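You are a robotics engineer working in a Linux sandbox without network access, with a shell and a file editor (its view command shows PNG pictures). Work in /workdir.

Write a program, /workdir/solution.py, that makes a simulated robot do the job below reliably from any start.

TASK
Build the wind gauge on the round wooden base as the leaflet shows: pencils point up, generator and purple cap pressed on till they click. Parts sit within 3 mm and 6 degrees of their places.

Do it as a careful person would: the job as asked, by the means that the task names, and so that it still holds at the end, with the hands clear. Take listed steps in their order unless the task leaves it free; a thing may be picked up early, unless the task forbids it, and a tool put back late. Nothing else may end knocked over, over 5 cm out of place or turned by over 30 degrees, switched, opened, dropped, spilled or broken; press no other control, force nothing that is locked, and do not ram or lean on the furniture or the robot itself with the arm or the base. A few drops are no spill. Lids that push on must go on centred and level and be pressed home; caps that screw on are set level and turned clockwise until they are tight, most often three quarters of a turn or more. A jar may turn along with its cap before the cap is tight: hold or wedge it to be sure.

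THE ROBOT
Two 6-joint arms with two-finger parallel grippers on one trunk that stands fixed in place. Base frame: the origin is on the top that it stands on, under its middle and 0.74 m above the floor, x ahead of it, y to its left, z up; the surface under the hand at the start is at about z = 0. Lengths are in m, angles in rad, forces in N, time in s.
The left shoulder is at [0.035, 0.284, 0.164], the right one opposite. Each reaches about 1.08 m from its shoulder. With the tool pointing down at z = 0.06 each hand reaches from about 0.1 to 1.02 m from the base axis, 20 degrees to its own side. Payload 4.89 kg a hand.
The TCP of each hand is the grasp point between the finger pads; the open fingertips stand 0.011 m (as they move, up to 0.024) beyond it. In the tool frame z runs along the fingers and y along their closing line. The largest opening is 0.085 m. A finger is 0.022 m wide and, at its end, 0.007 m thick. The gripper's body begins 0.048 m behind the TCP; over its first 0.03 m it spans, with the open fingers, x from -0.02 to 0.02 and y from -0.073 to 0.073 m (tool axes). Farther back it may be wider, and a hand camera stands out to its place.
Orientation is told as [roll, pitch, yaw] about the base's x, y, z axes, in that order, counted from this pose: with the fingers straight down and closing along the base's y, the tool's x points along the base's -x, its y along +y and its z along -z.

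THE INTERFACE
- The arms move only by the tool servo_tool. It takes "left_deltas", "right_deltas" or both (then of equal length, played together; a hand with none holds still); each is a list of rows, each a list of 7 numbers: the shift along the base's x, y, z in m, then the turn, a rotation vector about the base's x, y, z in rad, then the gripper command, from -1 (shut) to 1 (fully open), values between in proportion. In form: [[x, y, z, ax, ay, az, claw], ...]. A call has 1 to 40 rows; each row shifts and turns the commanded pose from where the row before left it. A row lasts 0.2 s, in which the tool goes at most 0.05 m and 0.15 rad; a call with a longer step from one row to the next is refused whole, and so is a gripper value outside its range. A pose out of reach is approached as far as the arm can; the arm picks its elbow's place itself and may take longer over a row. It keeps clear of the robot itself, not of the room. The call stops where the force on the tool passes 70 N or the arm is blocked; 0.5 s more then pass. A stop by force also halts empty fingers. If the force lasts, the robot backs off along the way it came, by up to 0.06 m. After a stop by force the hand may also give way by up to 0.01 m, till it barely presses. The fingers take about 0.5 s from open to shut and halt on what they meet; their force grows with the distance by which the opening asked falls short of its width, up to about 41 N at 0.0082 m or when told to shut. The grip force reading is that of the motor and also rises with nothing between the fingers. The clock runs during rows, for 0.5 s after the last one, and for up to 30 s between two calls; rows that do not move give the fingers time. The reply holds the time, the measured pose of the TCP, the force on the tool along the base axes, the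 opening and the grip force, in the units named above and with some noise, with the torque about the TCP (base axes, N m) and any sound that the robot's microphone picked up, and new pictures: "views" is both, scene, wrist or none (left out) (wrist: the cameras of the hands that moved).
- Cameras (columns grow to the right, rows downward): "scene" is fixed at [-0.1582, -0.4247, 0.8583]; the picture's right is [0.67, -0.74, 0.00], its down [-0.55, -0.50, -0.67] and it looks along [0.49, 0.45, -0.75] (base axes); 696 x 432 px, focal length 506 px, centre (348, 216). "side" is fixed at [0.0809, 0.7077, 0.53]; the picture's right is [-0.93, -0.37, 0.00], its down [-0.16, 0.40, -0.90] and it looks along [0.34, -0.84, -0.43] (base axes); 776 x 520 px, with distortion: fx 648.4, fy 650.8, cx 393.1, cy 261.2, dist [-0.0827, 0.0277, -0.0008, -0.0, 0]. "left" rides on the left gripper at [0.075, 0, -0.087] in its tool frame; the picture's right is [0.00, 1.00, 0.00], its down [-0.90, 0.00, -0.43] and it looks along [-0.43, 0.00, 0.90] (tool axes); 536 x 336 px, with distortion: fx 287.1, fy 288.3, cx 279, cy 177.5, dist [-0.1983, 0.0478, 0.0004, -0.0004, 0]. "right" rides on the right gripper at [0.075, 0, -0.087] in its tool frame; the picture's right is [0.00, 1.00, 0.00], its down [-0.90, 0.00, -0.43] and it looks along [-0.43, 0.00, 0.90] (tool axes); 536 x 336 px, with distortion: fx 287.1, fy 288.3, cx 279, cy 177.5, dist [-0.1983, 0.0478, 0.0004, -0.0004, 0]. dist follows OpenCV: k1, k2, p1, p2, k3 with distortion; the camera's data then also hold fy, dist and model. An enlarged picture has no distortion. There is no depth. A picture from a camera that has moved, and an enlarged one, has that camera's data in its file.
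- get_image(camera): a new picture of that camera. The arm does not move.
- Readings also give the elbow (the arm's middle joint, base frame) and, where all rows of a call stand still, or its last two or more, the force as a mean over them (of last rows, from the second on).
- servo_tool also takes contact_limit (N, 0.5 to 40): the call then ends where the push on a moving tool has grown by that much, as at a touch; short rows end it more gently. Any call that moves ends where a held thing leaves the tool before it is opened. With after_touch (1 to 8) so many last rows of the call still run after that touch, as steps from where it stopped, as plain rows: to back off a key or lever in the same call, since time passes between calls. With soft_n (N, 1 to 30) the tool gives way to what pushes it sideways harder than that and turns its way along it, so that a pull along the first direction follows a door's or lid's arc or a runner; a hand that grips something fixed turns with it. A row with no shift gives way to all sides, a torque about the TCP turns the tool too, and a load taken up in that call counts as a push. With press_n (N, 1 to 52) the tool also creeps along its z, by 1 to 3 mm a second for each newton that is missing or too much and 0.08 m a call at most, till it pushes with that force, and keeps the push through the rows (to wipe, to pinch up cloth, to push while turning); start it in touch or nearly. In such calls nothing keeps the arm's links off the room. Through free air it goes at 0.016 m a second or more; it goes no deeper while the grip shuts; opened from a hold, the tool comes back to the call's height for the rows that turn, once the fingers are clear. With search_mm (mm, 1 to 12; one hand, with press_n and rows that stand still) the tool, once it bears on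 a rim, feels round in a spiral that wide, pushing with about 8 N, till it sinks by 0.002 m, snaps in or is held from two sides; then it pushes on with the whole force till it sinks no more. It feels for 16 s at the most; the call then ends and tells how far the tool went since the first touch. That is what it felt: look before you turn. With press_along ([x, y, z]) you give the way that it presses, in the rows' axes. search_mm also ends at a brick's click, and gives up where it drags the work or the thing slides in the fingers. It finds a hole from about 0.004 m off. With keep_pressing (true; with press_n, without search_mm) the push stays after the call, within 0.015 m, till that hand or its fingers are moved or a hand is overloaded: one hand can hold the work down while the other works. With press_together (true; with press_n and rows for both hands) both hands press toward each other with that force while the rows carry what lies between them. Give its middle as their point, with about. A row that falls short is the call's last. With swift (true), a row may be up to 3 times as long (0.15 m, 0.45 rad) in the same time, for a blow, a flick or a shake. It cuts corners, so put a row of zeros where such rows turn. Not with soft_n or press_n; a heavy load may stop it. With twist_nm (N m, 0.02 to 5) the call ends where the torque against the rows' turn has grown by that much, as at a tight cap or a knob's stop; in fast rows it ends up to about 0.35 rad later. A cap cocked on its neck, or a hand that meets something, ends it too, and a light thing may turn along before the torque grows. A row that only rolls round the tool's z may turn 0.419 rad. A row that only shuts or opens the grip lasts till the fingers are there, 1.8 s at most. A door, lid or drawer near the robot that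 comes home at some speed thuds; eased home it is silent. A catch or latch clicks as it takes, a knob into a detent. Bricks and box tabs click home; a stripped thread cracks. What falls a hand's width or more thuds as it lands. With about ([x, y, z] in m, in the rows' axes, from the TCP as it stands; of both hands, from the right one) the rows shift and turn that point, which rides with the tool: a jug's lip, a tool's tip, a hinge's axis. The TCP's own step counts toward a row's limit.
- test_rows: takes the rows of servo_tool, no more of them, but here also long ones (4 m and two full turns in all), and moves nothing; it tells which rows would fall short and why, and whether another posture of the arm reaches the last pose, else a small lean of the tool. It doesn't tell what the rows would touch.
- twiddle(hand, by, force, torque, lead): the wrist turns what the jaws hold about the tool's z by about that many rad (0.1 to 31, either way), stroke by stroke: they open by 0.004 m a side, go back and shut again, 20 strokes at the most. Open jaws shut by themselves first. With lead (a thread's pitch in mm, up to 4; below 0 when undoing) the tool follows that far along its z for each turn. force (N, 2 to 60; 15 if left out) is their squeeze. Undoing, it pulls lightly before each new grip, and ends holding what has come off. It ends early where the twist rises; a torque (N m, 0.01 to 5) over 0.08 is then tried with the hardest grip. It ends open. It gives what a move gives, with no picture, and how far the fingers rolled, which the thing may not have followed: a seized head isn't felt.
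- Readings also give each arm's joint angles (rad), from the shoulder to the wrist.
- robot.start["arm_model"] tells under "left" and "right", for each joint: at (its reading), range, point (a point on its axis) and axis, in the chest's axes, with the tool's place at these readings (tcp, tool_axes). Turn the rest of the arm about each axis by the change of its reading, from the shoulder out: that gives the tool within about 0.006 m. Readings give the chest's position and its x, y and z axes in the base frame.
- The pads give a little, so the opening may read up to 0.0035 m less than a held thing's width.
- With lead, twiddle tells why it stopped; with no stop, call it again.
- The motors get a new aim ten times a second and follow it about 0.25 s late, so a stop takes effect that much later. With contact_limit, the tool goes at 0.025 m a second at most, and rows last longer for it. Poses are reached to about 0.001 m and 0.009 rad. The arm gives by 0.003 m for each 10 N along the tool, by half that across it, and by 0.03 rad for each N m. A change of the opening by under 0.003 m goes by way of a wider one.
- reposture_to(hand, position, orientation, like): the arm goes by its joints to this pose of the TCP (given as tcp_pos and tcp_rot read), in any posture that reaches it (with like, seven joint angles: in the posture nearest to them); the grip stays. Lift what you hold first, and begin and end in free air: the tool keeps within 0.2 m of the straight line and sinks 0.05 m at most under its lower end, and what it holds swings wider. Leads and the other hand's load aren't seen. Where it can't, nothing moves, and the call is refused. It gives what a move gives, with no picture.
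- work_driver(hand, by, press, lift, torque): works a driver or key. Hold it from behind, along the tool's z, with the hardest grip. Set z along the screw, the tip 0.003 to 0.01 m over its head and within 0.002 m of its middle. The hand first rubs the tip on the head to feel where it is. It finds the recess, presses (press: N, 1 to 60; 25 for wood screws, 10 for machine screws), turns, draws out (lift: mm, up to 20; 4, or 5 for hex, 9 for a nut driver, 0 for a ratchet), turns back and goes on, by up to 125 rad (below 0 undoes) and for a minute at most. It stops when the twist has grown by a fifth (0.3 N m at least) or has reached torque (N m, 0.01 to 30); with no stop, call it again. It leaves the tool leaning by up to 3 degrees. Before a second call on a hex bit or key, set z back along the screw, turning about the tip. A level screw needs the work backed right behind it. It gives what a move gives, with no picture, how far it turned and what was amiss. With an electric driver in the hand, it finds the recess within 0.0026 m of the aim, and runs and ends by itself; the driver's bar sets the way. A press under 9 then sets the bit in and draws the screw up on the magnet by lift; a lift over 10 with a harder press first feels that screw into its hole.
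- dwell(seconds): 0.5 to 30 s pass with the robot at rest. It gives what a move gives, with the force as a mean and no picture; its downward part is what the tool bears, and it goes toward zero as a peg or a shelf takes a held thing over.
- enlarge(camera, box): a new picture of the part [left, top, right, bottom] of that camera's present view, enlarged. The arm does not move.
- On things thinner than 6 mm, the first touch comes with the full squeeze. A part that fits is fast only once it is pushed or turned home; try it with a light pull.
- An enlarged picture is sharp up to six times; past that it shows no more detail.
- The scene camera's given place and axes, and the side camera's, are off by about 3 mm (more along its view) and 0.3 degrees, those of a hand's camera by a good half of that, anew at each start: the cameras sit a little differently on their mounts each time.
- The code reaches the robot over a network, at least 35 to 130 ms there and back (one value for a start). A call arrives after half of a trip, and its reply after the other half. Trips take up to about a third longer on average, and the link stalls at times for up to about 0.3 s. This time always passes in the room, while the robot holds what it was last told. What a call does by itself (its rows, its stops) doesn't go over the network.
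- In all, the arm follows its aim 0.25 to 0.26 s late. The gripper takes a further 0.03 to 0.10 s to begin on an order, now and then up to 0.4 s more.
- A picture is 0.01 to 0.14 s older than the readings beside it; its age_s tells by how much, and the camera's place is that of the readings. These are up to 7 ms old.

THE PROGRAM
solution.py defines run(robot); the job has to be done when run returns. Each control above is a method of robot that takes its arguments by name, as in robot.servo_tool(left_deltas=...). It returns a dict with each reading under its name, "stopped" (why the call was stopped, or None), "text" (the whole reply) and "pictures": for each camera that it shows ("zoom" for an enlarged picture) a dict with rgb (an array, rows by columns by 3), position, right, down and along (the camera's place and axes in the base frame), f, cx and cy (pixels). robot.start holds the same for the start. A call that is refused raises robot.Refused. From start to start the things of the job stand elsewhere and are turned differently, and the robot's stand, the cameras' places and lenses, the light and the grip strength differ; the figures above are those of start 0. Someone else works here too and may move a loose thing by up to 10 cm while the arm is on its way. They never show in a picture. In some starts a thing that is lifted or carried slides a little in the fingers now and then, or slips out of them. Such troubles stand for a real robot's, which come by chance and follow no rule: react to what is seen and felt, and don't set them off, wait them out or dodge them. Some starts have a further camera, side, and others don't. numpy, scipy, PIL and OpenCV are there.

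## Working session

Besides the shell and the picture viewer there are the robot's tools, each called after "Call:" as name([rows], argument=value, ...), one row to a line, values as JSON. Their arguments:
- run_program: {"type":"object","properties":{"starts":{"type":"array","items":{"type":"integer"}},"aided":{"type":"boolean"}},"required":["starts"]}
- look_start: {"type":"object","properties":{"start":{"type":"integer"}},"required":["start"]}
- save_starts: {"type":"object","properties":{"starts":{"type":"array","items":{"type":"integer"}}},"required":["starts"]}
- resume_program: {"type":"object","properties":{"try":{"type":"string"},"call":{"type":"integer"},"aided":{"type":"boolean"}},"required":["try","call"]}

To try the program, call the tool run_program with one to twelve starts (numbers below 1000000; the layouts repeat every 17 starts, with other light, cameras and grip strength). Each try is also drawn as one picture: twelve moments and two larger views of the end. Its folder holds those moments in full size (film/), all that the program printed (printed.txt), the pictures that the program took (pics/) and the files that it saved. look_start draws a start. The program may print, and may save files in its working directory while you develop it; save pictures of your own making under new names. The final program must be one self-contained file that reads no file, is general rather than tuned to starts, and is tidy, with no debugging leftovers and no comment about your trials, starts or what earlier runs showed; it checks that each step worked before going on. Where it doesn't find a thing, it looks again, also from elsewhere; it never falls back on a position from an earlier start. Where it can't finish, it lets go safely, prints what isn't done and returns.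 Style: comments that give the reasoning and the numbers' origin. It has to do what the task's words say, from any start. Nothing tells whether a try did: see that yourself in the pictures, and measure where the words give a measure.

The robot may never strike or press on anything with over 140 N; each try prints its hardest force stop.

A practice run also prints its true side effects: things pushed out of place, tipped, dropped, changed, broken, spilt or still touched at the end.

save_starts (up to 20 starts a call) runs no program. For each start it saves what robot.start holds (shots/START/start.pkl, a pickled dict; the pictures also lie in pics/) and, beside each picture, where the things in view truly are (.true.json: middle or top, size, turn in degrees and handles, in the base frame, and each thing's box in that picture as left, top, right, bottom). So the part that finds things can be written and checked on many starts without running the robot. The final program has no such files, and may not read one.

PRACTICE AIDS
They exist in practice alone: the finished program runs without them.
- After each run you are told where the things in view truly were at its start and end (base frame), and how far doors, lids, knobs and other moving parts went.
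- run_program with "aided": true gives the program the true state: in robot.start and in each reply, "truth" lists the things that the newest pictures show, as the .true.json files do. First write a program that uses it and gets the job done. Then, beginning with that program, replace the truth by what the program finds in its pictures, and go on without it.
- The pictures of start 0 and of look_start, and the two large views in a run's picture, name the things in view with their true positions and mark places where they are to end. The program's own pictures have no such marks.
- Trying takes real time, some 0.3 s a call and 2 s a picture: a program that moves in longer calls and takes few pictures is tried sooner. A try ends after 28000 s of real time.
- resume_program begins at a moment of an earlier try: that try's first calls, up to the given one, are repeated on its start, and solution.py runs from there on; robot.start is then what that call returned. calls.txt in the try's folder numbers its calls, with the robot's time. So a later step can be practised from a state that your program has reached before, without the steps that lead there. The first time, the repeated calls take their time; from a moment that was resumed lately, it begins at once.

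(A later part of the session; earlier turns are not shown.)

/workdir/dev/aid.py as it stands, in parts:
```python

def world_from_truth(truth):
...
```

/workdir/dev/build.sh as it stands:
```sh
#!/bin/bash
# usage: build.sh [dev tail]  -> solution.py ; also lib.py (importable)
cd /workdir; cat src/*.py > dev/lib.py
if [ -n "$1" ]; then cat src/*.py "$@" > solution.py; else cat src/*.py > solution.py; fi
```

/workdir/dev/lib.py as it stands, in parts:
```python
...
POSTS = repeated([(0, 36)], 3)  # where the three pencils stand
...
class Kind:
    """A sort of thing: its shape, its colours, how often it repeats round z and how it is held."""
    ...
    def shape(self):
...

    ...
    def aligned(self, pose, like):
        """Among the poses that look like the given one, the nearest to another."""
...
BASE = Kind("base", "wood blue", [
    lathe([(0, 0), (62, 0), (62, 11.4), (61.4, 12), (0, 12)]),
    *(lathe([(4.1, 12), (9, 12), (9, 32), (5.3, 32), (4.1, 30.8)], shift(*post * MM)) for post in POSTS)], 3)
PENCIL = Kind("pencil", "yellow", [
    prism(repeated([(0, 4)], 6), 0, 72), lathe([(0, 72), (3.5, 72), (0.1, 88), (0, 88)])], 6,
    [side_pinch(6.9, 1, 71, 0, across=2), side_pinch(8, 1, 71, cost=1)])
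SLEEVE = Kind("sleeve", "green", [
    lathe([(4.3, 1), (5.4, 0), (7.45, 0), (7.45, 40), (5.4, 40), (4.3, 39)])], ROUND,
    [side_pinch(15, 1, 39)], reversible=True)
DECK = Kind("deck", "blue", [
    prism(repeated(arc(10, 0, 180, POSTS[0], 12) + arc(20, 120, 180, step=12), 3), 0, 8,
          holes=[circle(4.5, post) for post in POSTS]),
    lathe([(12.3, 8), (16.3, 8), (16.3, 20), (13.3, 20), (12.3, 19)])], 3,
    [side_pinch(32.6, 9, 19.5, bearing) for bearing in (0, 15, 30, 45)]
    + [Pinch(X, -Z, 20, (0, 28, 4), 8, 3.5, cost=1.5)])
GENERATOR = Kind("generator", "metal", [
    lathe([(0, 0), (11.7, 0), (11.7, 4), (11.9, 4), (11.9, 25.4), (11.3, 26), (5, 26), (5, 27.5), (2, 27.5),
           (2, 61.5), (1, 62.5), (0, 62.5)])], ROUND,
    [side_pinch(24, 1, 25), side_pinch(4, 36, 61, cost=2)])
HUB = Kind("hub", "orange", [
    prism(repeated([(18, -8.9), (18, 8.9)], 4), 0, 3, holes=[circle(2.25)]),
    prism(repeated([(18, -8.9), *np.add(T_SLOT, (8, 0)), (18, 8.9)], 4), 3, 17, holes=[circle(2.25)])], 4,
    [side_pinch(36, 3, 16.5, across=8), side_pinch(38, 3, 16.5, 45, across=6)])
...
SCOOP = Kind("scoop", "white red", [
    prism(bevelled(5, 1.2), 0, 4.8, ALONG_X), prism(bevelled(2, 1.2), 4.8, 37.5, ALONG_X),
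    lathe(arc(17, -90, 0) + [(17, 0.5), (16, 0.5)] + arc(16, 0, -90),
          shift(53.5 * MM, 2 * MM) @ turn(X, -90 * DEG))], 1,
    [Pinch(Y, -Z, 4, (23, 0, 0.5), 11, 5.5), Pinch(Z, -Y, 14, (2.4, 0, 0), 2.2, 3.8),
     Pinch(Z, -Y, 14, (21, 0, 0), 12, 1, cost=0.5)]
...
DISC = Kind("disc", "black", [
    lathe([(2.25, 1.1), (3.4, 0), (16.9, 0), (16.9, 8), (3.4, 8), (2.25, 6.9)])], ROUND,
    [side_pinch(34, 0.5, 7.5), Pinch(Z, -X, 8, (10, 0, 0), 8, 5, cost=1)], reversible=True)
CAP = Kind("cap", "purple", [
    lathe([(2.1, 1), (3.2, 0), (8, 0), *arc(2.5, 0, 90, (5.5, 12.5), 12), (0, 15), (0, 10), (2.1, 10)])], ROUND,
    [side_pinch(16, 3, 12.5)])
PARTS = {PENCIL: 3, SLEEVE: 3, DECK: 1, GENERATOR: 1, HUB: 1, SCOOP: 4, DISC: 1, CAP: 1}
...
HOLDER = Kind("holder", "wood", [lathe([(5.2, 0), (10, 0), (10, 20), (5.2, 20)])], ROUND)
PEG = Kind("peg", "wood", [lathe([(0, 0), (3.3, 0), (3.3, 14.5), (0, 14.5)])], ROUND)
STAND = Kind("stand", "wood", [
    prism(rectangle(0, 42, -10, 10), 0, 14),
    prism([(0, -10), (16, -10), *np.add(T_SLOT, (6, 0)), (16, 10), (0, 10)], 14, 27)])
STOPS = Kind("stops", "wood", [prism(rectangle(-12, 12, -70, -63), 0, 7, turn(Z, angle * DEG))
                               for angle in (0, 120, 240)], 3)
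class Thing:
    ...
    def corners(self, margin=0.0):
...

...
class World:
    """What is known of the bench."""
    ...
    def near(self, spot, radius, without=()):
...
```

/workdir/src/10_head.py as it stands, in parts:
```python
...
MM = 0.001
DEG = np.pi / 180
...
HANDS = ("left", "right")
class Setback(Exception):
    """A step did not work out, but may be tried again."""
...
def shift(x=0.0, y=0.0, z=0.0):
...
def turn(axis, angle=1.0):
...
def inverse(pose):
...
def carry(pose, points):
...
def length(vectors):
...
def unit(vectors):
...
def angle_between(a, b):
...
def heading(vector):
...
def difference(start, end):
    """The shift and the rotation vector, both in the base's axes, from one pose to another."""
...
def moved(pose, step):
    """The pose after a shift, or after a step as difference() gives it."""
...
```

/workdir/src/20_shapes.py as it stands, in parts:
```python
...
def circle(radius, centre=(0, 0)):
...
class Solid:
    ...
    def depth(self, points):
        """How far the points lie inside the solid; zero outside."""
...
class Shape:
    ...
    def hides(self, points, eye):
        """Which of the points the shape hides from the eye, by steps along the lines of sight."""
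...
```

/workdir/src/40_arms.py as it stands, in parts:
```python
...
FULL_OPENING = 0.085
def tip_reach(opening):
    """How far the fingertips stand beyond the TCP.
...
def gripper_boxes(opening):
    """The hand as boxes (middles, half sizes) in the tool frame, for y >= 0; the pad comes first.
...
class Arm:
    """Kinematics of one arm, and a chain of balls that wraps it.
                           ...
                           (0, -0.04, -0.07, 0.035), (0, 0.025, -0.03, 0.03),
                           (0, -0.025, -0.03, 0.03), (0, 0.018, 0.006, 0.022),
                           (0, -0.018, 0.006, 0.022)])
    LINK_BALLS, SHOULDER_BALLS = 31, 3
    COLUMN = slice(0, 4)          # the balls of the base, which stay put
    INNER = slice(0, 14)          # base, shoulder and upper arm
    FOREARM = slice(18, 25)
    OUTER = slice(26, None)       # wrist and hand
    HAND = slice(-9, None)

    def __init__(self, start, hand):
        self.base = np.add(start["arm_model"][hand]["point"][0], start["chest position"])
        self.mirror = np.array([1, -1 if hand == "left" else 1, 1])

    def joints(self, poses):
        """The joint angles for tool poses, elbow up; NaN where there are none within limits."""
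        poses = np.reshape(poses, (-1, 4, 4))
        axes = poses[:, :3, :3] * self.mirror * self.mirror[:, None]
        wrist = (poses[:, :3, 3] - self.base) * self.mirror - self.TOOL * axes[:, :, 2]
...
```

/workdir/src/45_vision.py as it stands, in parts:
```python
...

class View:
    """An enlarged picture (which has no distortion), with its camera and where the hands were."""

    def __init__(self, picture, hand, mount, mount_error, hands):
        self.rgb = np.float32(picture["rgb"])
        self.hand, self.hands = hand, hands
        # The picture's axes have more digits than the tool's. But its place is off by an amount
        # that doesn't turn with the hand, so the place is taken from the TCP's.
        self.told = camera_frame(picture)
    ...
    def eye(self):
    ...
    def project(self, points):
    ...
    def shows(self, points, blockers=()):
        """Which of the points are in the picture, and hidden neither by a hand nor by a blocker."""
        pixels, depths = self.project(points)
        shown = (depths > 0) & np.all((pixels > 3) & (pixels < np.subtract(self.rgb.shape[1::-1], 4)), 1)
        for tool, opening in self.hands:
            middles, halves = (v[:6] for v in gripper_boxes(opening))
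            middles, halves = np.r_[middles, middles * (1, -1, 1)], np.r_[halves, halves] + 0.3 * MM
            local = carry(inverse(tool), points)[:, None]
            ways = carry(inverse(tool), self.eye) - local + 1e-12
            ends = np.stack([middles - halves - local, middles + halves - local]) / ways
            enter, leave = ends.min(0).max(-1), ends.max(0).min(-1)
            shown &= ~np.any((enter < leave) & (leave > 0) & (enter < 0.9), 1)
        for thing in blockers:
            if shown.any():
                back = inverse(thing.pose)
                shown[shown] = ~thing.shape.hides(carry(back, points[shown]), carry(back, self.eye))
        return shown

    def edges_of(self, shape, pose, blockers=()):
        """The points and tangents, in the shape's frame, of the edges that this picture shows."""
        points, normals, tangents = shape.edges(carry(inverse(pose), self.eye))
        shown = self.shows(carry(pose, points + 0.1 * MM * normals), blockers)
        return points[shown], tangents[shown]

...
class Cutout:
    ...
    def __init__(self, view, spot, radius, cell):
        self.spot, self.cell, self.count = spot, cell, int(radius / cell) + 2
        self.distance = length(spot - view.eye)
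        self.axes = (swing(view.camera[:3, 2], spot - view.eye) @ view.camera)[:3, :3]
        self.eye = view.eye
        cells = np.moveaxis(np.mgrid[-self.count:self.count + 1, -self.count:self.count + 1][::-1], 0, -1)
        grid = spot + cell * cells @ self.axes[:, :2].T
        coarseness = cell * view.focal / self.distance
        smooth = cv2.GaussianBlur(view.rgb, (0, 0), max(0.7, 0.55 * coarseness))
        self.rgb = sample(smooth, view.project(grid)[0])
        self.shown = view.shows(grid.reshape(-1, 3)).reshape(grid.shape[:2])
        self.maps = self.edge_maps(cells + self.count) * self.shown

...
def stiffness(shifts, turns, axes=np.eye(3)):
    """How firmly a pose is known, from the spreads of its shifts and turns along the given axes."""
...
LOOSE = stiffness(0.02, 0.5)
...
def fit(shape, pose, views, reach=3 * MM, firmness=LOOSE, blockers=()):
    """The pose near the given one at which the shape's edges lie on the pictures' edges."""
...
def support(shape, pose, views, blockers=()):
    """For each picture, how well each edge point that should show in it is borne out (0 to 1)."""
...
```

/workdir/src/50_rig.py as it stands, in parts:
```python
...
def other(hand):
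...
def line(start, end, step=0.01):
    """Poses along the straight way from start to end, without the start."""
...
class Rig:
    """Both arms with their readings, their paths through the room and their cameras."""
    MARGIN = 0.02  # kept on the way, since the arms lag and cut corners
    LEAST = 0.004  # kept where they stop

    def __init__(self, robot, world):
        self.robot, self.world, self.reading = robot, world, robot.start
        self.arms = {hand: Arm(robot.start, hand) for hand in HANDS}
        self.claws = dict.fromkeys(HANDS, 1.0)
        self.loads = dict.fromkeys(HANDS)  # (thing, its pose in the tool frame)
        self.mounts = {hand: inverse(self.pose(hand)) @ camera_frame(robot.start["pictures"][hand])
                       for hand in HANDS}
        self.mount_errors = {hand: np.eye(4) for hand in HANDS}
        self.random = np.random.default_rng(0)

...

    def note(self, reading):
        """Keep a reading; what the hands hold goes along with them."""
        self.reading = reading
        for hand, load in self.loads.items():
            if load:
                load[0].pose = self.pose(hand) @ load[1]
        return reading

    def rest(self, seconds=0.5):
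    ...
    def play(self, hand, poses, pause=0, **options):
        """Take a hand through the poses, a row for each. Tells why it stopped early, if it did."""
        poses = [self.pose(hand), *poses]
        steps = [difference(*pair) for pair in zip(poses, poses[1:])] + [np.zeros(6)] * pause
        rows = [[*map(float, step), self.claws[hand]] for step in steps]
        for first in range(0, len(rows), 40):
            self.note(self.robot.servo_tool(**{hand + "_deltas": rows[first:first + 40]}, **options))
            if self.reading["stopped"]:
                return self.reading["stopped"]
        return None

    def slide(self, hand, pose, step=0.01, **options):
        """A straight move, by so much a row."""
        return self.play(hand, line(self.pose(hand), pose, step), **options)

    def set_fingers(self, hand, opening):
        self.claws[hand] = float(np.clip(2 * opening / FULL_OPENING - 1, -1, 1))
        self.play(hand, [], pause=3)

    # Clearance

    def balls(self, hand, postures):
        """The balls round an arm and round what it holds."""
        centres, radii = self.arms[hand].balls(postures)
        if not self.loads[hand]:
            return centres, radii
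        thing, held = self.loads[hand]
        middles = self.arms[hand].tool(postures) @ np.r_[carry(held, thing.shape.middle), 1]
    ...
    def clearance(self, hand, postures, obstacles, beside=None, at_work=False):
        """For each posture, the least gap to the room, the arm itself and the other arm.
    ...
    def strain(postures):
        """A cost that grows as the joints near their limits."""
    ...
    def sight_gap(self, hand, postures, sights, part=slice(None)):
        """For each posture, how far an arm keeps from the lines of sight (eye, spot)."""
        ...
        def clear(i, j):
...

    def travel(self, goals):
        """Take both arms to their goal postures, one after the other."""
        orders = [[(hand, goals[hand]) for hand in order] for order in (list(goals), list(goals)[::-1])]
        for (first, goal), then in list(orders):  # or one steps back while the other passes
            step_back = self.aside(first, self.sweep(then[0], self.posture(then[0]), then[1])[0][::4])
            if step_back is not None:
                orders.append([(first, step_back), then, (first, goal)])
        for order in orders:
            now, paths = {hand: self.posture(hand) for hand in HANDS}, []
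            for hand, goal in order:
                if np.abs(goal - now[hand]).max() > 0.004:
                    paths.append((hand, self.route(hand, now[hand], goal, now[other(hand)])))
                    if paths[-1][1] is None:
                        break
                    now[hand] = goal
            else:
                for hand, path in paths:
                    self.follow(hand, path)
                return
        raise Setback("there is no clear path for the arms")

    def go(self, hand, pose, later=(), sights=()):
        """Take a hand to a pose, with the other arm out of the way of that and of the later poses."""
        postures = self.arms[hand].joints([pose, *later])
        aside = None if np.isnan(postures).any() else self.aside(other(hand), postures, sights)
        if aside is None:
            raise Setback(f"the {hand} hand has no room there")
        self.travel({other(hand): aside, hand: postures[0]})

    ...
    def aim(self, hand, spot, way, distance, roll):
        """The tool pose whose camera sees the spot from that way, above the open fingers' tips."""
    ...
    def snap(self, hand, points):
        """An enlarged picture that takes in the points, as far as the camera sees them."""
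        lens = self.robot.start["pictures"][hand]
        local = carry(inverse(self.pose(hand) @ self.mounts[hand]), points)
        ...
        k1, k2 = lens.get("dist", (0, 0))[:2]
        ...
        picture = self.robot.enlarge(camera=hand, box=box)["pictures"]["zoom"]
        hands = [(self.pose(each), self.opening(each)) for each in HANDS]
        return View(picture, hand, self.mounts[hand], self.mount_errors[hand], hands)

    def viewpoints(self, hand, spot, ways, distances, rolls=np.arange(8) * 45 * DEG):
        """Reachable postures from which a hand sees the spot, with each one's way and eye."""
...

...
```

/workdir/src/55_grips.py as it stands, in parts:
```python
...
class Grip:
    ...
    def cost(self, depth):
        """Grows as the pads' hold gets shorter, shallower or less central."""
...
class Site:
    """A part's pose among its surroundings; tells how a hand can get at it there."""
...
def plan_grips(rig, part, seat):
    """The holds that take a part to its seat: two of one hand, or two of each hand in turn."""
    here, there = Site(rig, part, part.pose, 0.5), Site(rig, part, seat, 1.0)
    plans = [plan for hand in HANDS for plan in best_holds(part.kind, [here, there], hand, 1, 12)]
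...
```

```bash
cd /workdir && python - <<'EOF'
s=open('src/55_grips.py').read()
s=s.replace("Site(rig, part, seat, 1.0)","Site(rig, part, seat, 2.0)")
open('src/55_grips.py','w').write(s)

s=open('src/45_vision.py').read()
a=s.index('        for tool, opening in self.hands:'); b=s.index('    def edges_of(')
s=s[:a]+'''        shown[shown] = in_sight(points[shown], self.eye, self.hands, blockers)
        return shown

'''+s[b:]
s=s.replace('''class View:''','''def in_sight(points, eye, hands, blockers):
    """Which of the points neither a hand (its pose and opening) nor a blocker hides from the eye."""
    shown = np.ones(len(points), bool)
    for tool, opening in hands:
        middles, halves = gripper_boxes(opening)
        count = 6 if length(eye - tool[:3, 3]) < 0.125 else 10  # a camera doesn't see itself
        middles = np.r_[middles[:count], middles[:count] * (1, -1, 1)]
        halves = np.tile(halves[:count], (2, 1)) + 0.3 * MM
        local = carry(inverse(tool), points)[:, None]
        ways = carry(inverse(tool), eye) - local + 1e-12
        ends = np.stack([middles - halves - local, middles + halves - local]) / ways
        enter, leave = ends.min(0).max(-1), ends.max(0).min(-1)
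        shown &= ~np.any((enter < leave) & (leave > 0) & (enter < 1), 1)
    for thing in blockers:
        if shown.any():
            back = inverse(thing.pose)
            shown[shown] = ~thing.shape.hides(carry(back, points[shown]), carry(back, eye))
    return shown


class View:''',1)
s=s.replace('''        self.shown = view.shows(grid.reshape(-1, 3)).reshape(grid.shape[:2])
''','''        coarse = view.shows(grid[::3, ::3].reshape(-1, 3)).reshape(grid[::3, ::3].shape[:2])
        self.shown = np.kron(coarse, np.ones((3, 3), bool))[:len(grid), :len(grid)]
''')
open('src/45_vision.py','w').write(s)

s=open('src/50_rig.py').read()
a=s.index('    def slide(self'); b=s.index('    # Clearance')
s=s[:a]+'''    def glide(self, hand, pose, step=0.01, wait=0, **options):
        """A straight move, by so much a row, after some rows at rest.

        With soft_n the arm lands within 0.3 mm, against 1 mm without; at 30 N it never gives way.
        """
        now = self.pose(hand)
        return self.play(hand, [now] * wait + line(now, pose, step), pause=1, soft_n=30, **options)

    def feel_to(self, hand, pose, step=0.004, wait=0):
        """A slow straight move that ends at a touch. Tells whether it got there."""
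        return not self.glide(hand, pose, step, wait, contact_limit=5)

    def trim(self, hand, pose, point, tolerance):
        """Correct a hand's pose until the point that rides with it is within tolerance, sideways."""
        for _ in range(6):
            miss = carry(self.pose(hand) @ inverse(pose), point) - point
            if length(miss * (1, 1, 0.3)) < tolerance and length(difference(self.pose(hand), pose)[3:]) < 0.6 * DEG:
                break
            self.glide(hand, pose)

    def press(self, hand, way, force):
        """Push along a way with a force until the hand sinks no more. Returns the sounds heard."""
        sounds = ""
        for _ in range(8):
            before = self.pose(hand)[:3, 3]
            self.play(hand, [], pause=6, press_n=force, press_along=list(map(float, way)))
            sounds += str(self.reading.get("sound", ""))
            if self.reading["stopped"] or (self.pose(hand)[:3, 3] - before) @ way < 0.3 * MM:
                break
        return sounds

    def withdraw(self, hand, way, least=0.02):
        """Move straight along a way, at least so far, until the arm is in the clear."""
        poses = [moved(self.pose(hand), way * (least + more)) for more in np.arange(8) * 0.015]
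        gaps = self.clearance(hand, self.arms[hand].joints(poses), self.obstacles(), self.posture(other(hand)))
        return self.glide(hand, poses[np.argmax(np.minimum(gaps, 3 * self.LEAST))])

    def order_fingers(self, hand, opening):
        """Set the opening that the next rows ask for."""
        self.claws[hand] = float(np.clip(2 * opening / FULL_OPENING - 1, -1, 1))

    def set_fingers(self, hand, opening):
        self.order_fingers(hand, opening)
        self.play(hand, [], pause=3)

'''+s[b:]
s=s.replace("self.claws = dict.fromkeys(HANDS, 1.0)","self.claws = dict.fromkeys(HANDS, 2 * self.IDLE_OPENING / FULL_OPENING - 1)")
s=s.replace('''    LEAST = 0.004  # kept where they stop
''','''    LEAST = 0.004  # kept where they stop
    IDLE_OPENING = 0.044  # the widest that the balls round a hand take in
''')
a=s.index('    def viewpoints(self')
s=s[:a].rstrip()+'\n\n\n'
s=s.replace('''        hands = [(self.pose(each), self.opening(each)) for each in HANDS]
        return View(picture, hand, self.mounts[hand], self.mount_errors[hand], hands)''','''        return View(picture, hand, self.mounts[hand], self.mount_errors[hand], self.hands())''')
s=s.replace('''    def note(self, reading):''','''    def hands(self):
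        return [(self.pose(hand), self.opening(hand)) for hand in HANDS]

    def note(self, reading):''')
open('src/50_rig.py','w').write(s)
EOF
cat > src/60_eyes.py <<'EOF'
# --------------------------------------------------------------------------------------------
# Looking

def slanted(tilt, bearing):
    """The direction that leans from the vertical by a tilt, towards a bearing; both in degrees."""
    return turn(Z, bearing * DEG)[:3, :3] @ turn(Y, tilt * DEG)[:3, 2]


def ways_at(*tilts):
    return [slanted(tilt, bearing) for tilt in tilts for bearing in range(0, 360 if tilt else 1, 30)]


class Eyes:
    """Takes the hand cameras to where they see best, and measures things in their pictures."""

    def __init__(self, rig):
        self.rig, self.world = rig, rig.world

    def face(self, spot, ways, distances, dislike, hands=HANDS, still=None):
        """Bring a camera to see a spot from one of the ways, and return its hand.

        dislike(way, camera pose) is a cost. The hand named as still stays where it is.
        """
        rig, options = self.rig, []
        choices = list(itertools.product(ways, distances, np.arange(8) * 45 * DEG))
        obstacles = rig.obstacles()
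        for hand in hands:
            tools = np.array([rig.aim(hand, spot, *choice) for choice in choices])
            postures = rig.arms[hand].joints(tools)
            gaps = rig.clearance(hand, postures, obstacles, rig.posture(still) if still else None)
            for index in np.flatnonzero(gaps > rig.MARGIN):
                posture, camera = postures[index], tools[index] @ rig.mounts[hand]
                effort = length((posture - rig.posture(hand)) * (1, 1, 1, 0.5, 0.5, 0.25))
                options.append((0.5 * effort + rig.strain(posture) + dislike(choices[index][0], camera),
                                hand, posture, [(camera[:3, 3], spot)]))
        for _, hand, posture, sights in sorted(options, key=lambda option: option[0])[:30]:
            blocked = [rig.sight_gap(hand, [posture], sights, Arm.INNER)[0] < 0]
            if still:
                blocked.append(rig.sight_gap(still, [rig.posture(still)], sights, Arm.LINKS)[0] < 0)
            aside = rig.posture(still) if still else rig.aside(other(hand), [posture], sights)
            if aside is not None and not any(blocked) and rig.travel({other(hand): aside, hand: posture}, still):
                rig.rest()
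                return hand
        raise Setback("no camera can get a view of that spot")

    def close_up(self, things, seen_from=(), zone=None, hands=HANDS, still=None):
        """A picture of things (or of what of them is in a zone), from another way than the given views'."""
        points = np.concatenate([thing.points() for thing in things])
        normals = np.concatenate([thing.shape.normals @ thing.pose[:3, :3].T for thing in things])
        if zone is not None:
            inside = length(points - zone[0]) < zone[1]
            points, normals = points[inside], normals[inside]
        spot, radius = (points.min(0) + points.max(0)) / 2, length(np.ptp(points, axis=0)) / 2
        some = slice(None, None, len(points) // 120 + 1)
        blockers = self.world.near(spot, 0.1)
        fixed = [(self.rig.pose(still), self.rig.opening(still))] if still else []

        @lru_cache(None)
        def dislike_way(*way):
            facing = normals[some] @ way > 0.05
            shown = in_sight((points + 0.5 * MM * normals)[some][facing], spot + 0.2 * np.array(way), fixed, blockers)
            alike = [(unit(view.eye - spot) @ way) ** 2 for view in seen_from]
            return 5 * (1 - shown.mean()) + 4 * max(alike, default=0)

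        def dislike(way, camera):
            return dislike_way(*way) + 6 * length(camera[:3, 3] - spot)

        hand = self.face(spot, ways_at(0, 30, 50, 68), (0.17, 0.22, 0.3), dislike, hands, still)
        return self.rig.snap(hand, points_round(spot, 0.8 * radius + 0.008))

    def refit(self, thing, views, reach=3 * MM, firmness=LOOSE):
        """Correct a thing's pose by the views. Returns how well each of them bears it out."""
        blockers = self.world.near(thing.middle, 0.12, [thing])
        pose = fit(thing.shape, thing.pose, views, reach, firmness, blockers)
        thing.pose = thing.kind.aligned(pose, thing.pose)
        return [each.mean() if len(each) > 10 else np.nan for each in support(thing.shape, pose, views, blockers)]

    def calibrate(self, base):
        """Measure the tower's base together with the errors of both cameras' mounts."""
        spot, views = carry(base.pose, (0, 0, 0.025)), []

        def alike(_, camera):
            return 3 * max([(np.trace(camera[:3, :3].T @ view.camera[:3, :3]) + 1) / 4
                            for view in views if view.hand == hand], default=0)

        # Near and far views part a camera's shift from its tilt; slanted ones tell its depth.
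        for hand in HANDS:
            for tilts, distances in ((0, 15), (0.16, 0.18)), ((45,), (0.2,)), ((0, 15), (0.32,)), ((45,), (0.2,)):
                self.face(spot, ways_at(*tilts), distances, alike, [hand])
                views.append(self.rig.snap(hand, points_round(spot, 0.055)))
        base.pose, self.rig.mount_errors = calibrate(base.shape, base.pose, views)
        return [each.mean() for each in support(base.shape, base.pose, views)]


def points_round(spot, radius):
    return spot + radius * np.r_[np.eye(3), -np.eye(3)]


EOF
cat > src/70_work.py <<'EOF'
# --------------------------------------------------------------------------------------------
# The work

@dataclass
class Step:
    """One part's place, given in the frame of the part that carries it."""
    title: str
    kind: Kind
    carrier: "Step"
    place: np.ndarray
    travel: float        # from where the part begins to go in, down to its seat
    force: float = 6.0   # that seats it
    colour: str = None
    part: Thing = None

    @property
    def seat(self):
        return self.carrier.part.pose @ self.place


def leaflet_steps(base):
    """The leaflet's steps in their order. The heights follow from the parts' sizes."""
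    foot = Step("base", BASE, None, np.eye(4), 0, part=base)
    pencils = [Step(f"pencil {i + 1}", PENCIL, foot, shift(*post * MM, 12 * MM), 20 * MM)
               for i, post in enumerate(POSTS)]
    sleeves = [Step(f"sleeve {i + 1}", SLEEVE, pencil, shift(z=20 * MM), 68 * MM)
               for i, pencil in enumerate(pencils)]
    deck = Step("deck", DECK, foot, shift(z=72 * MM), 28 * MM)
    generator = Step("generator", GENERATOR, deck, shift(z=8 * MM), 12 * MM, force=30)
    hub = Step("hub", HUB, generator, shift(z=27.5 * MM), 35 * MM)
    scoops = [Step(f"scoop {i + 1}", SCOOP, hub, turn(Z, i * 90 * DEG) @ shift(8.3 * MM, 0, 10 * MM), 14 * MM,
                   force=3, colour="white" if i else "red") for i in range(4)]
    disc = Step("disc", DISC, generator, shift(z=44.5 * MM), 18 * MM)
    cap = Step("cap", CAP, generator, shift(z=52.5 * MM), 10 * MM, force=30)
    return [*pencils, *sleeves, deck, generator, hub, *scoops, disc, cap]


SETTLED = stiffness(0.5 * MM, 0.5 * DEG)  # of a part of the tower since it was last measured


class Builder:
    def __init__(self, robot):
        self.world = World()
        self.rig = Rig(robot, self.world)
        self.eyes = Eyes(self.rig)
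        self.steps = []

    def loose(self, step):
        """The parts that would do for a step."""
        used = [each.part for each in self.steps]
        return [thing for thing in self.world.things if thing.kind is step.kind and thing not in used
                and step.colour in (None, thing.colour)]

    # Picking up

    def inspect(self, part):
        views = [self.eyes.close_up([part])]
        views.append(self.eyes.close_up([part], views))
        if np.nanmin(self.eyes.refit(part, views, 6 * MM)) < 0.5:
            raise Setback(f"the {part.kind.name} is not where it was seen")
        return views

    def close_on(self, part, hold):
        """Bring the open fingers round a part and shut them."""
        rig, hand = self.rig, hold.hand
        tool = part.kind.aligned(part.pose, hold.part) @ hold.in_part
        rig.order_fingers(hand, hold.opening)
        if rig.glide(hand, tool @ shift(z=-0.03), wait=2, contact_limit=5) or not rig.feel_to(hand, tool):
            rig.withdraw(hand, -tool[:3, 2])
            raise Setback(f"the fingers met something on the way to the {part.kind.name}")
        rig.trim(hand, tool, tool[:3, 3], 0.6 * MM)
        rig.set_fingers(hand, 0)
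        if not -4 * MM < rig.opening(hand) - hold.grip.width < 2 * MM:
            rig.set_fingers(hand, hold.opening)
            rig.withdraw(hand, -tool[:3, 2])
            raise Setback(f"the fingers did not close on the {part.kind.name} as planned")
        # The pads centre what they grip.
        held = inverse(rig.pose(hand)) @ part.kind.aligned(part.pose, hold.part)
        rig.loads[hand] = part, shift(y=-(held @ hold.grip.pinch.pose)[1, 3]) @ held

    def pick(self, part, hold, views):
        rig, hand = self.rig, hold.hand
        rig.go(hand, hold.tool @ shift(z=-hold.standoff), [hold.tool])
        rig.rest()
        last_look = rig.snap(hand, part.corners(0.006))
        if self.eyes.refit(part, [last_look, *views], 1.5 * MM)[0] < 0.45:
            raise Setback(f"the {part.kind.name} has been moved")
        self.close_on(part, hold)
        rig.withdraw(hand, Z, 0.03)

    def let_go(self, hand, opening):
        self.rig.loads[hand] = None
        self.rig.set_fingers(hand, opening)
        self.rig.withdraw(hand, -self.rig.pose(hand)[:3, 2], 0.03)
        self.rig.order_fingers(hand, self.rig.IDLE_OPENING)

    def measure_held(self, hand, views):
        """Find how the part sits in the fingers now."""
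        part, tool = self.rig.loads[hand][0], self.rig.pose(hand)
        # It can slide and turn between the pads, but hardly against them.
        firmness = stiffness((3 * MM, 0.5 * MM, 3 * MM), (2 * DEG, 8 * DEG, 2 * DEG), tool[:3, :3])
        scores = self.eyes.refit(part, views, 6 * MM, firmness)
        self.rig.loads[hand] = part, inverse(tool) @ part.pose
        if not np.nanmin(scores) > 0.45:
            raise Setback(f"the {part.kind.name} does not show in the fingers")

    def hand_over(self, part, give, take):
        rig = self.rig
        postures = {give.hand: rig.arms[give.hand].joints(give.part @ inverse(rig.loads[give.hand][1]))[0],
                    take.hand: rig.arms[take.hand].joints(take.tool @ shift(z=-take.standoff))[0]}
        if np.isnan(list(postures.values())).any() or not rig.travel(postures):
            raise Setback("the hands cannot meet")
        rig.rest()
        self.measure_held(give.hand, [rig.snap(hand, part.corners(0.004)) for hand in HANDS])
        self.close_on(part, take)
        self.let_go(give.hand, give.opening)

    # Putting in place

    def over_seat(self, step, hand, like, height):
        """The tool's pose with its part at a height over the seat."""
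        return moved(step.kind.aligned(step.seat, like), height * step.seat[:3, 2]) @ inverse(self.rig.loads[hand][1])

    def bring(self, step, hold):
        """Carry the part to just over where it begins to go in."""
        rig, hand = self.rig, hold.hand
        poses = [self.over_seat(step, hand, hold.part, step.travel + more) for more in np.arange(1, 8) * 0.014]
        gaps = rig.clearance(hand, rig.arms[hand].joints(poses), rig.obstacles())
        rig.go(hand, poses[np.argmax(np.minimum(gaps, 3 * rig.LEAST))], [poses[0]])
        if not rig.feel_to(hand, poses[0], 0.005):
            raise Setback(f"the {step.kind.name} met something over its place")

    def take_aim(self, step, hand):
        """Measure the held part and what carries it, both in the same pictures."""
        rig, (part, _) = self.rig, self.rig.loads[hand]
        carrier, mouth = step.carrier.part, carry(step.seat, (0, 0, step.travel))
        zone = (mouth + part.middle) / 2, length(mouth - part.middle) / 2 + max(part.radius, 0.02)
        rig.rest()
        views = [rig.snap(hand, np.r_[part.corners(0.004), points_round(mouth, 0.015)])]
        views.append(self.eyes.close_up([part, carrier], views, zone, [other(hand)], still=hand))
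        self.measure_held(hand, views)
        self.eyes.refit(carrier, views, 1.5 * MM, SETTLED)

    def insert(self, step, hand):
        """Lower the part into its seat. Tells whether it went in."""
        rig, (part, _) = self.rig, self.rig.loads[hand]
        down = -step.seat[:3, 2]

        def over(height):
            return self.over_seat(step, hand, part.pose, height)

        def height():
            return (over(0)[:3, 3] - rig.pose(hand)[:3, 3]) @ down

        rig.feel_to(hand, over(step.travel + 2 * MM))
        rig.trim(hand, over(step.travel + 2 * MM), carry(step.seat, (0, 0, step.travel)), 0.25 * MM)
        if step.travel > 0.025:
            rig.feel_to(hand, over(3 * MM), 0.003)
        rig.press(hand, down, min(step.force, 5))
        if height() > step.travel - 4 * MM:
            rig.glide(hand, over(step.travel + 0.014))
            return False
        if step.force > 6:
            rig.press(hand, down, step.force)
        return True

    def check(self, step, part):
        """Measure a part that has been put in place."""
        views = [self.eyes.close_up([part])]
        views.append(self.eyes.close_up([part], views))
        self.eyes.refit(step.carrier.part, views, 2 * MM, SETTLED)
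        scores = self.eyes.refit(part, views, 4 * MM, stiffness(3 * MM, 3 * DEG))
        part.pose = part.kind.aligned(part.pose, step.seat)
        miss = difference(step.seat, part.pose)
        print(step.title, np.round(np.r_[miss[:3] / MM, miss[3:] / DEG], 2), np.round(scores, 2))
        step.part = part

    def attempt(self, step):
        part = min(self.loose(step), key=lambda thing: length(thing.middle - step.seat[:3, 3]))
        views = self.inspect(part)
        _, holds = plan_grips(self.rig, part, step.seat)
        if holds is None:
            raise Setback(f"there is no grip on the {part.kind.name}")
        self.pick(part, holds[0], views)
        if len(holds) > 2:
            self.hand_over(part, *holds[1:3])
        hold = holds[-1]
        self.bring(step, hold)
        for _ in range(3):
            self.take_aim(step, hold.hand)
            if self.insert(step, hold.hand):
                break
        else:
            raise Setback(f"the {part.kind.name} does not go in")
        self.let_go(hold.hand, hold.opening)
        self.check(step, part)


EOF
python - <<'EOF'
s=open('/workdir/src/50_rig.py').read()
s=s.replace('''    def travel(self, goals):
        """Take both arms to their goal postures, one after the other."""''','''    def travel(self, goals, still=None):
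        """Take both arms to their goal postures, one after the other. Tells whether there is a way."""''')
s=s.replace('''            if step_back is not None:''','''            if step_back is not None and first != still:''')
s=s.replace('''                return
        raise Setback("there is no clear path for the arms")''','''                return True
        return False''')
s=s.replace('''        if aside is None:
            raise Setback(f"the {hand} hand has no room there")
        self.travel({other(hand): aside, hand: postures[0]})''','''        if aside is None or not self.travel({other(hand): aside, hand: postures[0]}):
            raise Setback(f"there is no clear way for the {hand} hand")''')
open('/workdir/src/50_rig.py','w').write(s)
s=open('/workdir/src/40_arms.py').read()
s=s.replace("    HAND = slice(-9, None)\n","    HAND = slice(-9, None)\n    LINKS = slice(0, -9)\n")
open('/workdir/src/40_arms.py','w').write(s)
EOF
cat > dev/harness.py <<'EOF'

import pickle,time,sys,io,traceback,os
LOG=open('log.txt','w',buffering=1)
def log(*a): print(*a,file=LOG)
np.set_printoptions(precision=2,suppress=True,linewidth=200)
KINDS={k.name:k for k in [BASE,HOLDER,PEG,STAND,STOPS,*PARTS]}
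class Proxy:
    def __init__(s,robot,n0=0): s._r=robot; s.start=robot.start; s.Refused=robot.Refused; s.n=n0; s.pics=0; s.t=0; s.truth={}
    def __getattr__(s,name):
        f=getattr(s._r,name)
        def call(**kw):
            t=time.time(); r=f(**kw); s.t+=time.time()-t
            s.n+=1
            if name=='enlarge': s.pics+=1; s.truth=r.get('truth')
            elif name=='servo_tool':
                h='left' if 'left_deltas' in kw else 'right'; rows=np.array(kw[h+'_deltas'])
                o={k:v for k,v in kw.items() if 'deltas' not in k and k!='press_along'}
                log(f"   #{s.n} t{r['time']} {h[0]} {len(rows)}r d{rows[:,:3].sum(0)*1000} c{rows[-1,6]:.2f} {o} -> {np.array(r[h+'_tcp_pos'])*1000} F{r.get(h+'_mean force',r[h+'_ft_force'])} op{r[h+'_opening']*1000:.1f}",r['stopped'] or '')
            if 'text' in r and name!='enlarge':
                extra=[l for l in r['text'].split('\n') if not l.startswith(('time','left_','right_','chest','left joints','right joints','truth'))]
                if extra: log('      TEXT',extra,[k for k in r if not k.startswith(('left','right','chest')) and k not in('time','text','pictures','stopped','truth')])
            return r
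        return call
class Pk(pickle.Pickler):
    def persistent_id(s,o):
        if isinstance(o,Kind): return ('k',o.name)
        if isinstance(o,Shape): return ('s',[k.name for k in KINDS.values() if k.shape is o][0])
        if isinstance(o,Proxy): return ('r',0)
        if isinstance(o,type) and o.__name__ in globals() and globals()[o.__name__] is o and o.__module__==Kind.__module__: return ('c',o.__name__)
def save(obj,path):
    with open(path,'wb') as f: Pk(f).dump(obj)
def load(path,robot=None):
    class U(pickle.Unpickler):
        def persistent_load(s,p): return {'k':lambda:KINDS[p[1]],'s':lambda:KINDS[p[1]].shape,'r':lambda:robot,'c':lambda:globals()[p[1]]}[p[0]]()
    return U(open(path,'rb')).load()
View.__getstate__=lambda s:{k:(np.uint8(v) if k=='rgb' else v) for k,v in s.__dict__.items() if k in('rgb','hand','hands','told','camera','focal','centre')}
View.__setstate__=lambda s,d:s.__dict__.update({**d,'rgb':np.float32(d['rgb'])})
def d6(a,b): d=difference(a,b); return np.r_[d[:3]/MM,d[3:]/DEG]
def overlay(view,shape,pose,blockers):
    pts,tg=view.edges_of(shape,pose,blockers); img=cv2.resize(np.uint8(view.rgb),None,fx=2,fy=2,interpolation=cv2.INTER_CUBIC)
    if len(pts):
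        for p,q in zip(view.project(carry(pose,pts))[0],support(shape,pose,[view],blockers)[0]):
            cv2.circle(img,tuple(np.int32(((p+0.5)*2-0.5)*16)),14,(255,0,255) if q<0.4 else (0,255,0),-1,cv2.LINE_AA,4)
    return img
CUR={}
def wrap(cls,name,after=None,before=None):
    f=getattr(cls,name)
    def g(s,*a,**k):
        if before: before(s,*a,**k)
        else: log(' >',name)
        r=f(s,*a,**k)
        if after: after(r,s,*a,**k)
        return r
    setattr(cls,name,g)
def _refit(r,s,thing,views,*a,**k):
    n=CUR['robot'].n; CUR['k']=CUR.get('k',0)+1; tag=f"fit{n:03d}_{CUR['k']}_{thing.kind.name}"
    log(f"   {tag} moved{d6(CUR['p'],thing.pose)} at{thing.pose[:3,3]*1000} tilt{np.degrees(angle_between(thing.pose[:3,2],Z)):.1f} sc{np.array(r)}")
    bl=s.world.near(thing.middle,0.12,[thing])
    cv2.imwrite(tag+'.jpg',np.hstack([cv2.resize(overlay(v,thing.shape,thing.pose,bl),(804,498),interpolation=cv2.INTER_AREA) for v in views])[...,::-1])
    save((thing.kind,CUR['p'],thing.pose,views,a,k,bl),tag+'.pkl')
wrap(Eyes,'refit',_refit,lambda s,t,*a,**k:CUR.update(p=t.pose))
for _n in ('inspect','pick','close_on','let_go','hand_over','bring','take_aim','insert','check'):
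    if hasattr(Builder,_n): wrap(Builder,_n)
def desc(h):
    T=h.tool; return f"{h.hand} w{h.grip.width/MM:.0f} lean{np.degrees(angle_between(T[:3,2],-Z)):.0f} az{np.degrees(heading(T[:3,0])):.0f} tip{carry(h.in_part,[0,0,tip_reach(h.grip.width)])/MM} gap{h.gap/MM:.0f} so{h.standoff} c{h.cost:.1f}+{h.grip.cost(h.depth):.1f}"
_plan=plan_grips
def plan_grips(*a,**k):
    t=time.time(); c,holds=_plan(*a,**k); log(f' plan {c:.1f} {time.time()-t:.1f}s')
    for h in holds or []: log('    ',desc(h))
    return c,holds
EOF
cat > dev/t_aid.py <<'EOF'

RESUME=None
STOP=99
def run(robot):
    t0=time.time()
    if RESUME:
        p=Proxy(robot,int(RESUME.split('_')[-1][:-4])); b,p.start=load(RESUME,p); b.rig.reading={**b.rig.reading,**robot.start}; CUR['robot']=p
    else:
        p=Proxy(robot); CUR['robot']=p; b=Builder(p); w=world_from_truth(robot.start['truth']); b.world.__dict__.update(w.__dict__)
        log('cal',np.array(b.eyes.calibrate(w.base)),w.base.pose[:3,3]*1000,[d6(np.eye(4),e) for e in b.rig.mount_errors.values()])
        b.steps=leaflet_steps(w.base)
    try:
        for step in b.steps[:STOP]:
            if step.part: continue
            save((b,p.start),f'ck_{p.n}.pkl'); log('=====',step.title,'call',p.n,'pics',p.pics,'real',round(time.time()-t0),'in calls',round(p.t))
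            b.attempt(step)
    except Exception: traceback.print_exc(file=sys.stdout); traceback.print_exc(file=LOG)
    log('end call',p.n,'pics',p.pics,'real',round(time.time()-t0),'in calls',round(p.t))
EOF
sed -i 's/^STOP=99/STOP=4/' dev/t_aid.py; dev/build.sh dev/aid.py dev/harness.py dev/t_aid.py; python -c "import solution"
```

```text
(no output)
```

Call:
run_program(starts=[0], aided=true)

```text
start 0: the program ran to its end; ended at 76 s after 33 calls; force stops 0; side effects: none; picture: runs/012_start0/film.png
truly, at the start (base frame, m): half pencil middle [0.27, 0.07, 0.056], turned -90.0 degrees; spacer sleeve middle [0.205, 0.123, 0.032], turned 16.0 degrees; half pencil middle [0.325, 0.07, 0.056], turned -70.0 degrees; spacer sleeve middle [0.408, 0.084, 0.032], turned -20.0 degrees; half pencil middle [0.38, 0.07, 0.056], turned -50.0 degrees; spacer sleeve middle [0.427, -0.027, 0.032], turned -112.0 degrees; tower deck middle [0.206, -0.015, 0.022], turned 102.0 degrees; rotor hub middle [0.442, -0.253, 0.021], turned 98.0 degrees; wind scoop middle [0.241, -0.291, 0.019], turned -40.0 degrees; wind scoop middle [0.213, -0.121, 0.016], turned 4.0 degrees; wind scoop middle [0.152, -0.294, 0.007], turned 1.0 degrees; wind scoop middle [0.458, -0.156, 0.019], turned 87.0 degrees; locking disc middle [0.12, -0.213, 0.004], turned -59.0 degrees; small generator middle [0.301, -0.173, 0.043], turned -163.0 degrees; spindle cap middle [0.314, -0.27, 0.02], turned 68.0 degrees; tower base middle [0.335, -0.045, 0.028], turned -90.0 degrees
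truly, at the end (base frame, m): half pencil middle [0.27, 0.07, 0.056], turned -90.0 degrees; spacer sleeve middle [0.205, 0.123, 0.032], turned 16.0 degrees; half pencil middle [0.325, 0.07, 0.056], turned -70.0 degrees; spacer sleeve middle [0.408, 0.084, 0.032], turned -20.0 degrees; half pencil middle [0.38, 0.07, 0.056], turned -50.0 degrees; spacer sleeve middle [0.427, -0.027, 0.032], turned -112.0 degrees; tower deck middle [0.206, -0.015, 0.022], turned 102.0 degrees; rotor hub middle [0.442, -0.253, 0.021], turned 98.0 degrees; wind scoop middle [0.241, -0.291, 0.019], turned -40.0 degrees; wind scoop middle [0.213, -0.121, 0.016], turned 4.0 degrees; wind scoop middle [0.152, -0.294, 0.007], turned 1.0 degrees; wind scoop middle [0.458, -0.156, 0.019], turned 87.0 degrees; locking disc middle [0.12, -0.213, 0.004], turned -59.0 degrees; small generator middle [0.301, -0.173, 0.043], turned -163.0 degrees; spindle cap middle [0.314, -0.27, 0.02], turned 68.0 degrees; tower base middle [0.335, -0.045, 0.028], turned -90.0 degrees
Traceback (most recent call last):
  File "solution.py", line 1874, in run
    b.attempt(step)
    ~~~~~~~~~^^^^^^
  File "solution.py", line 1749, in attempt
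    views = self.inspect(part)
  File "solution.py", line 1839, in g
    r=f(s,*a,**k)
  File "solution.py", line 1629, in inspect
    raise Setback(f"the {part.kind.name} is not where it was seen")
<run_path>.Setback: the pencil is not where it was seen
```

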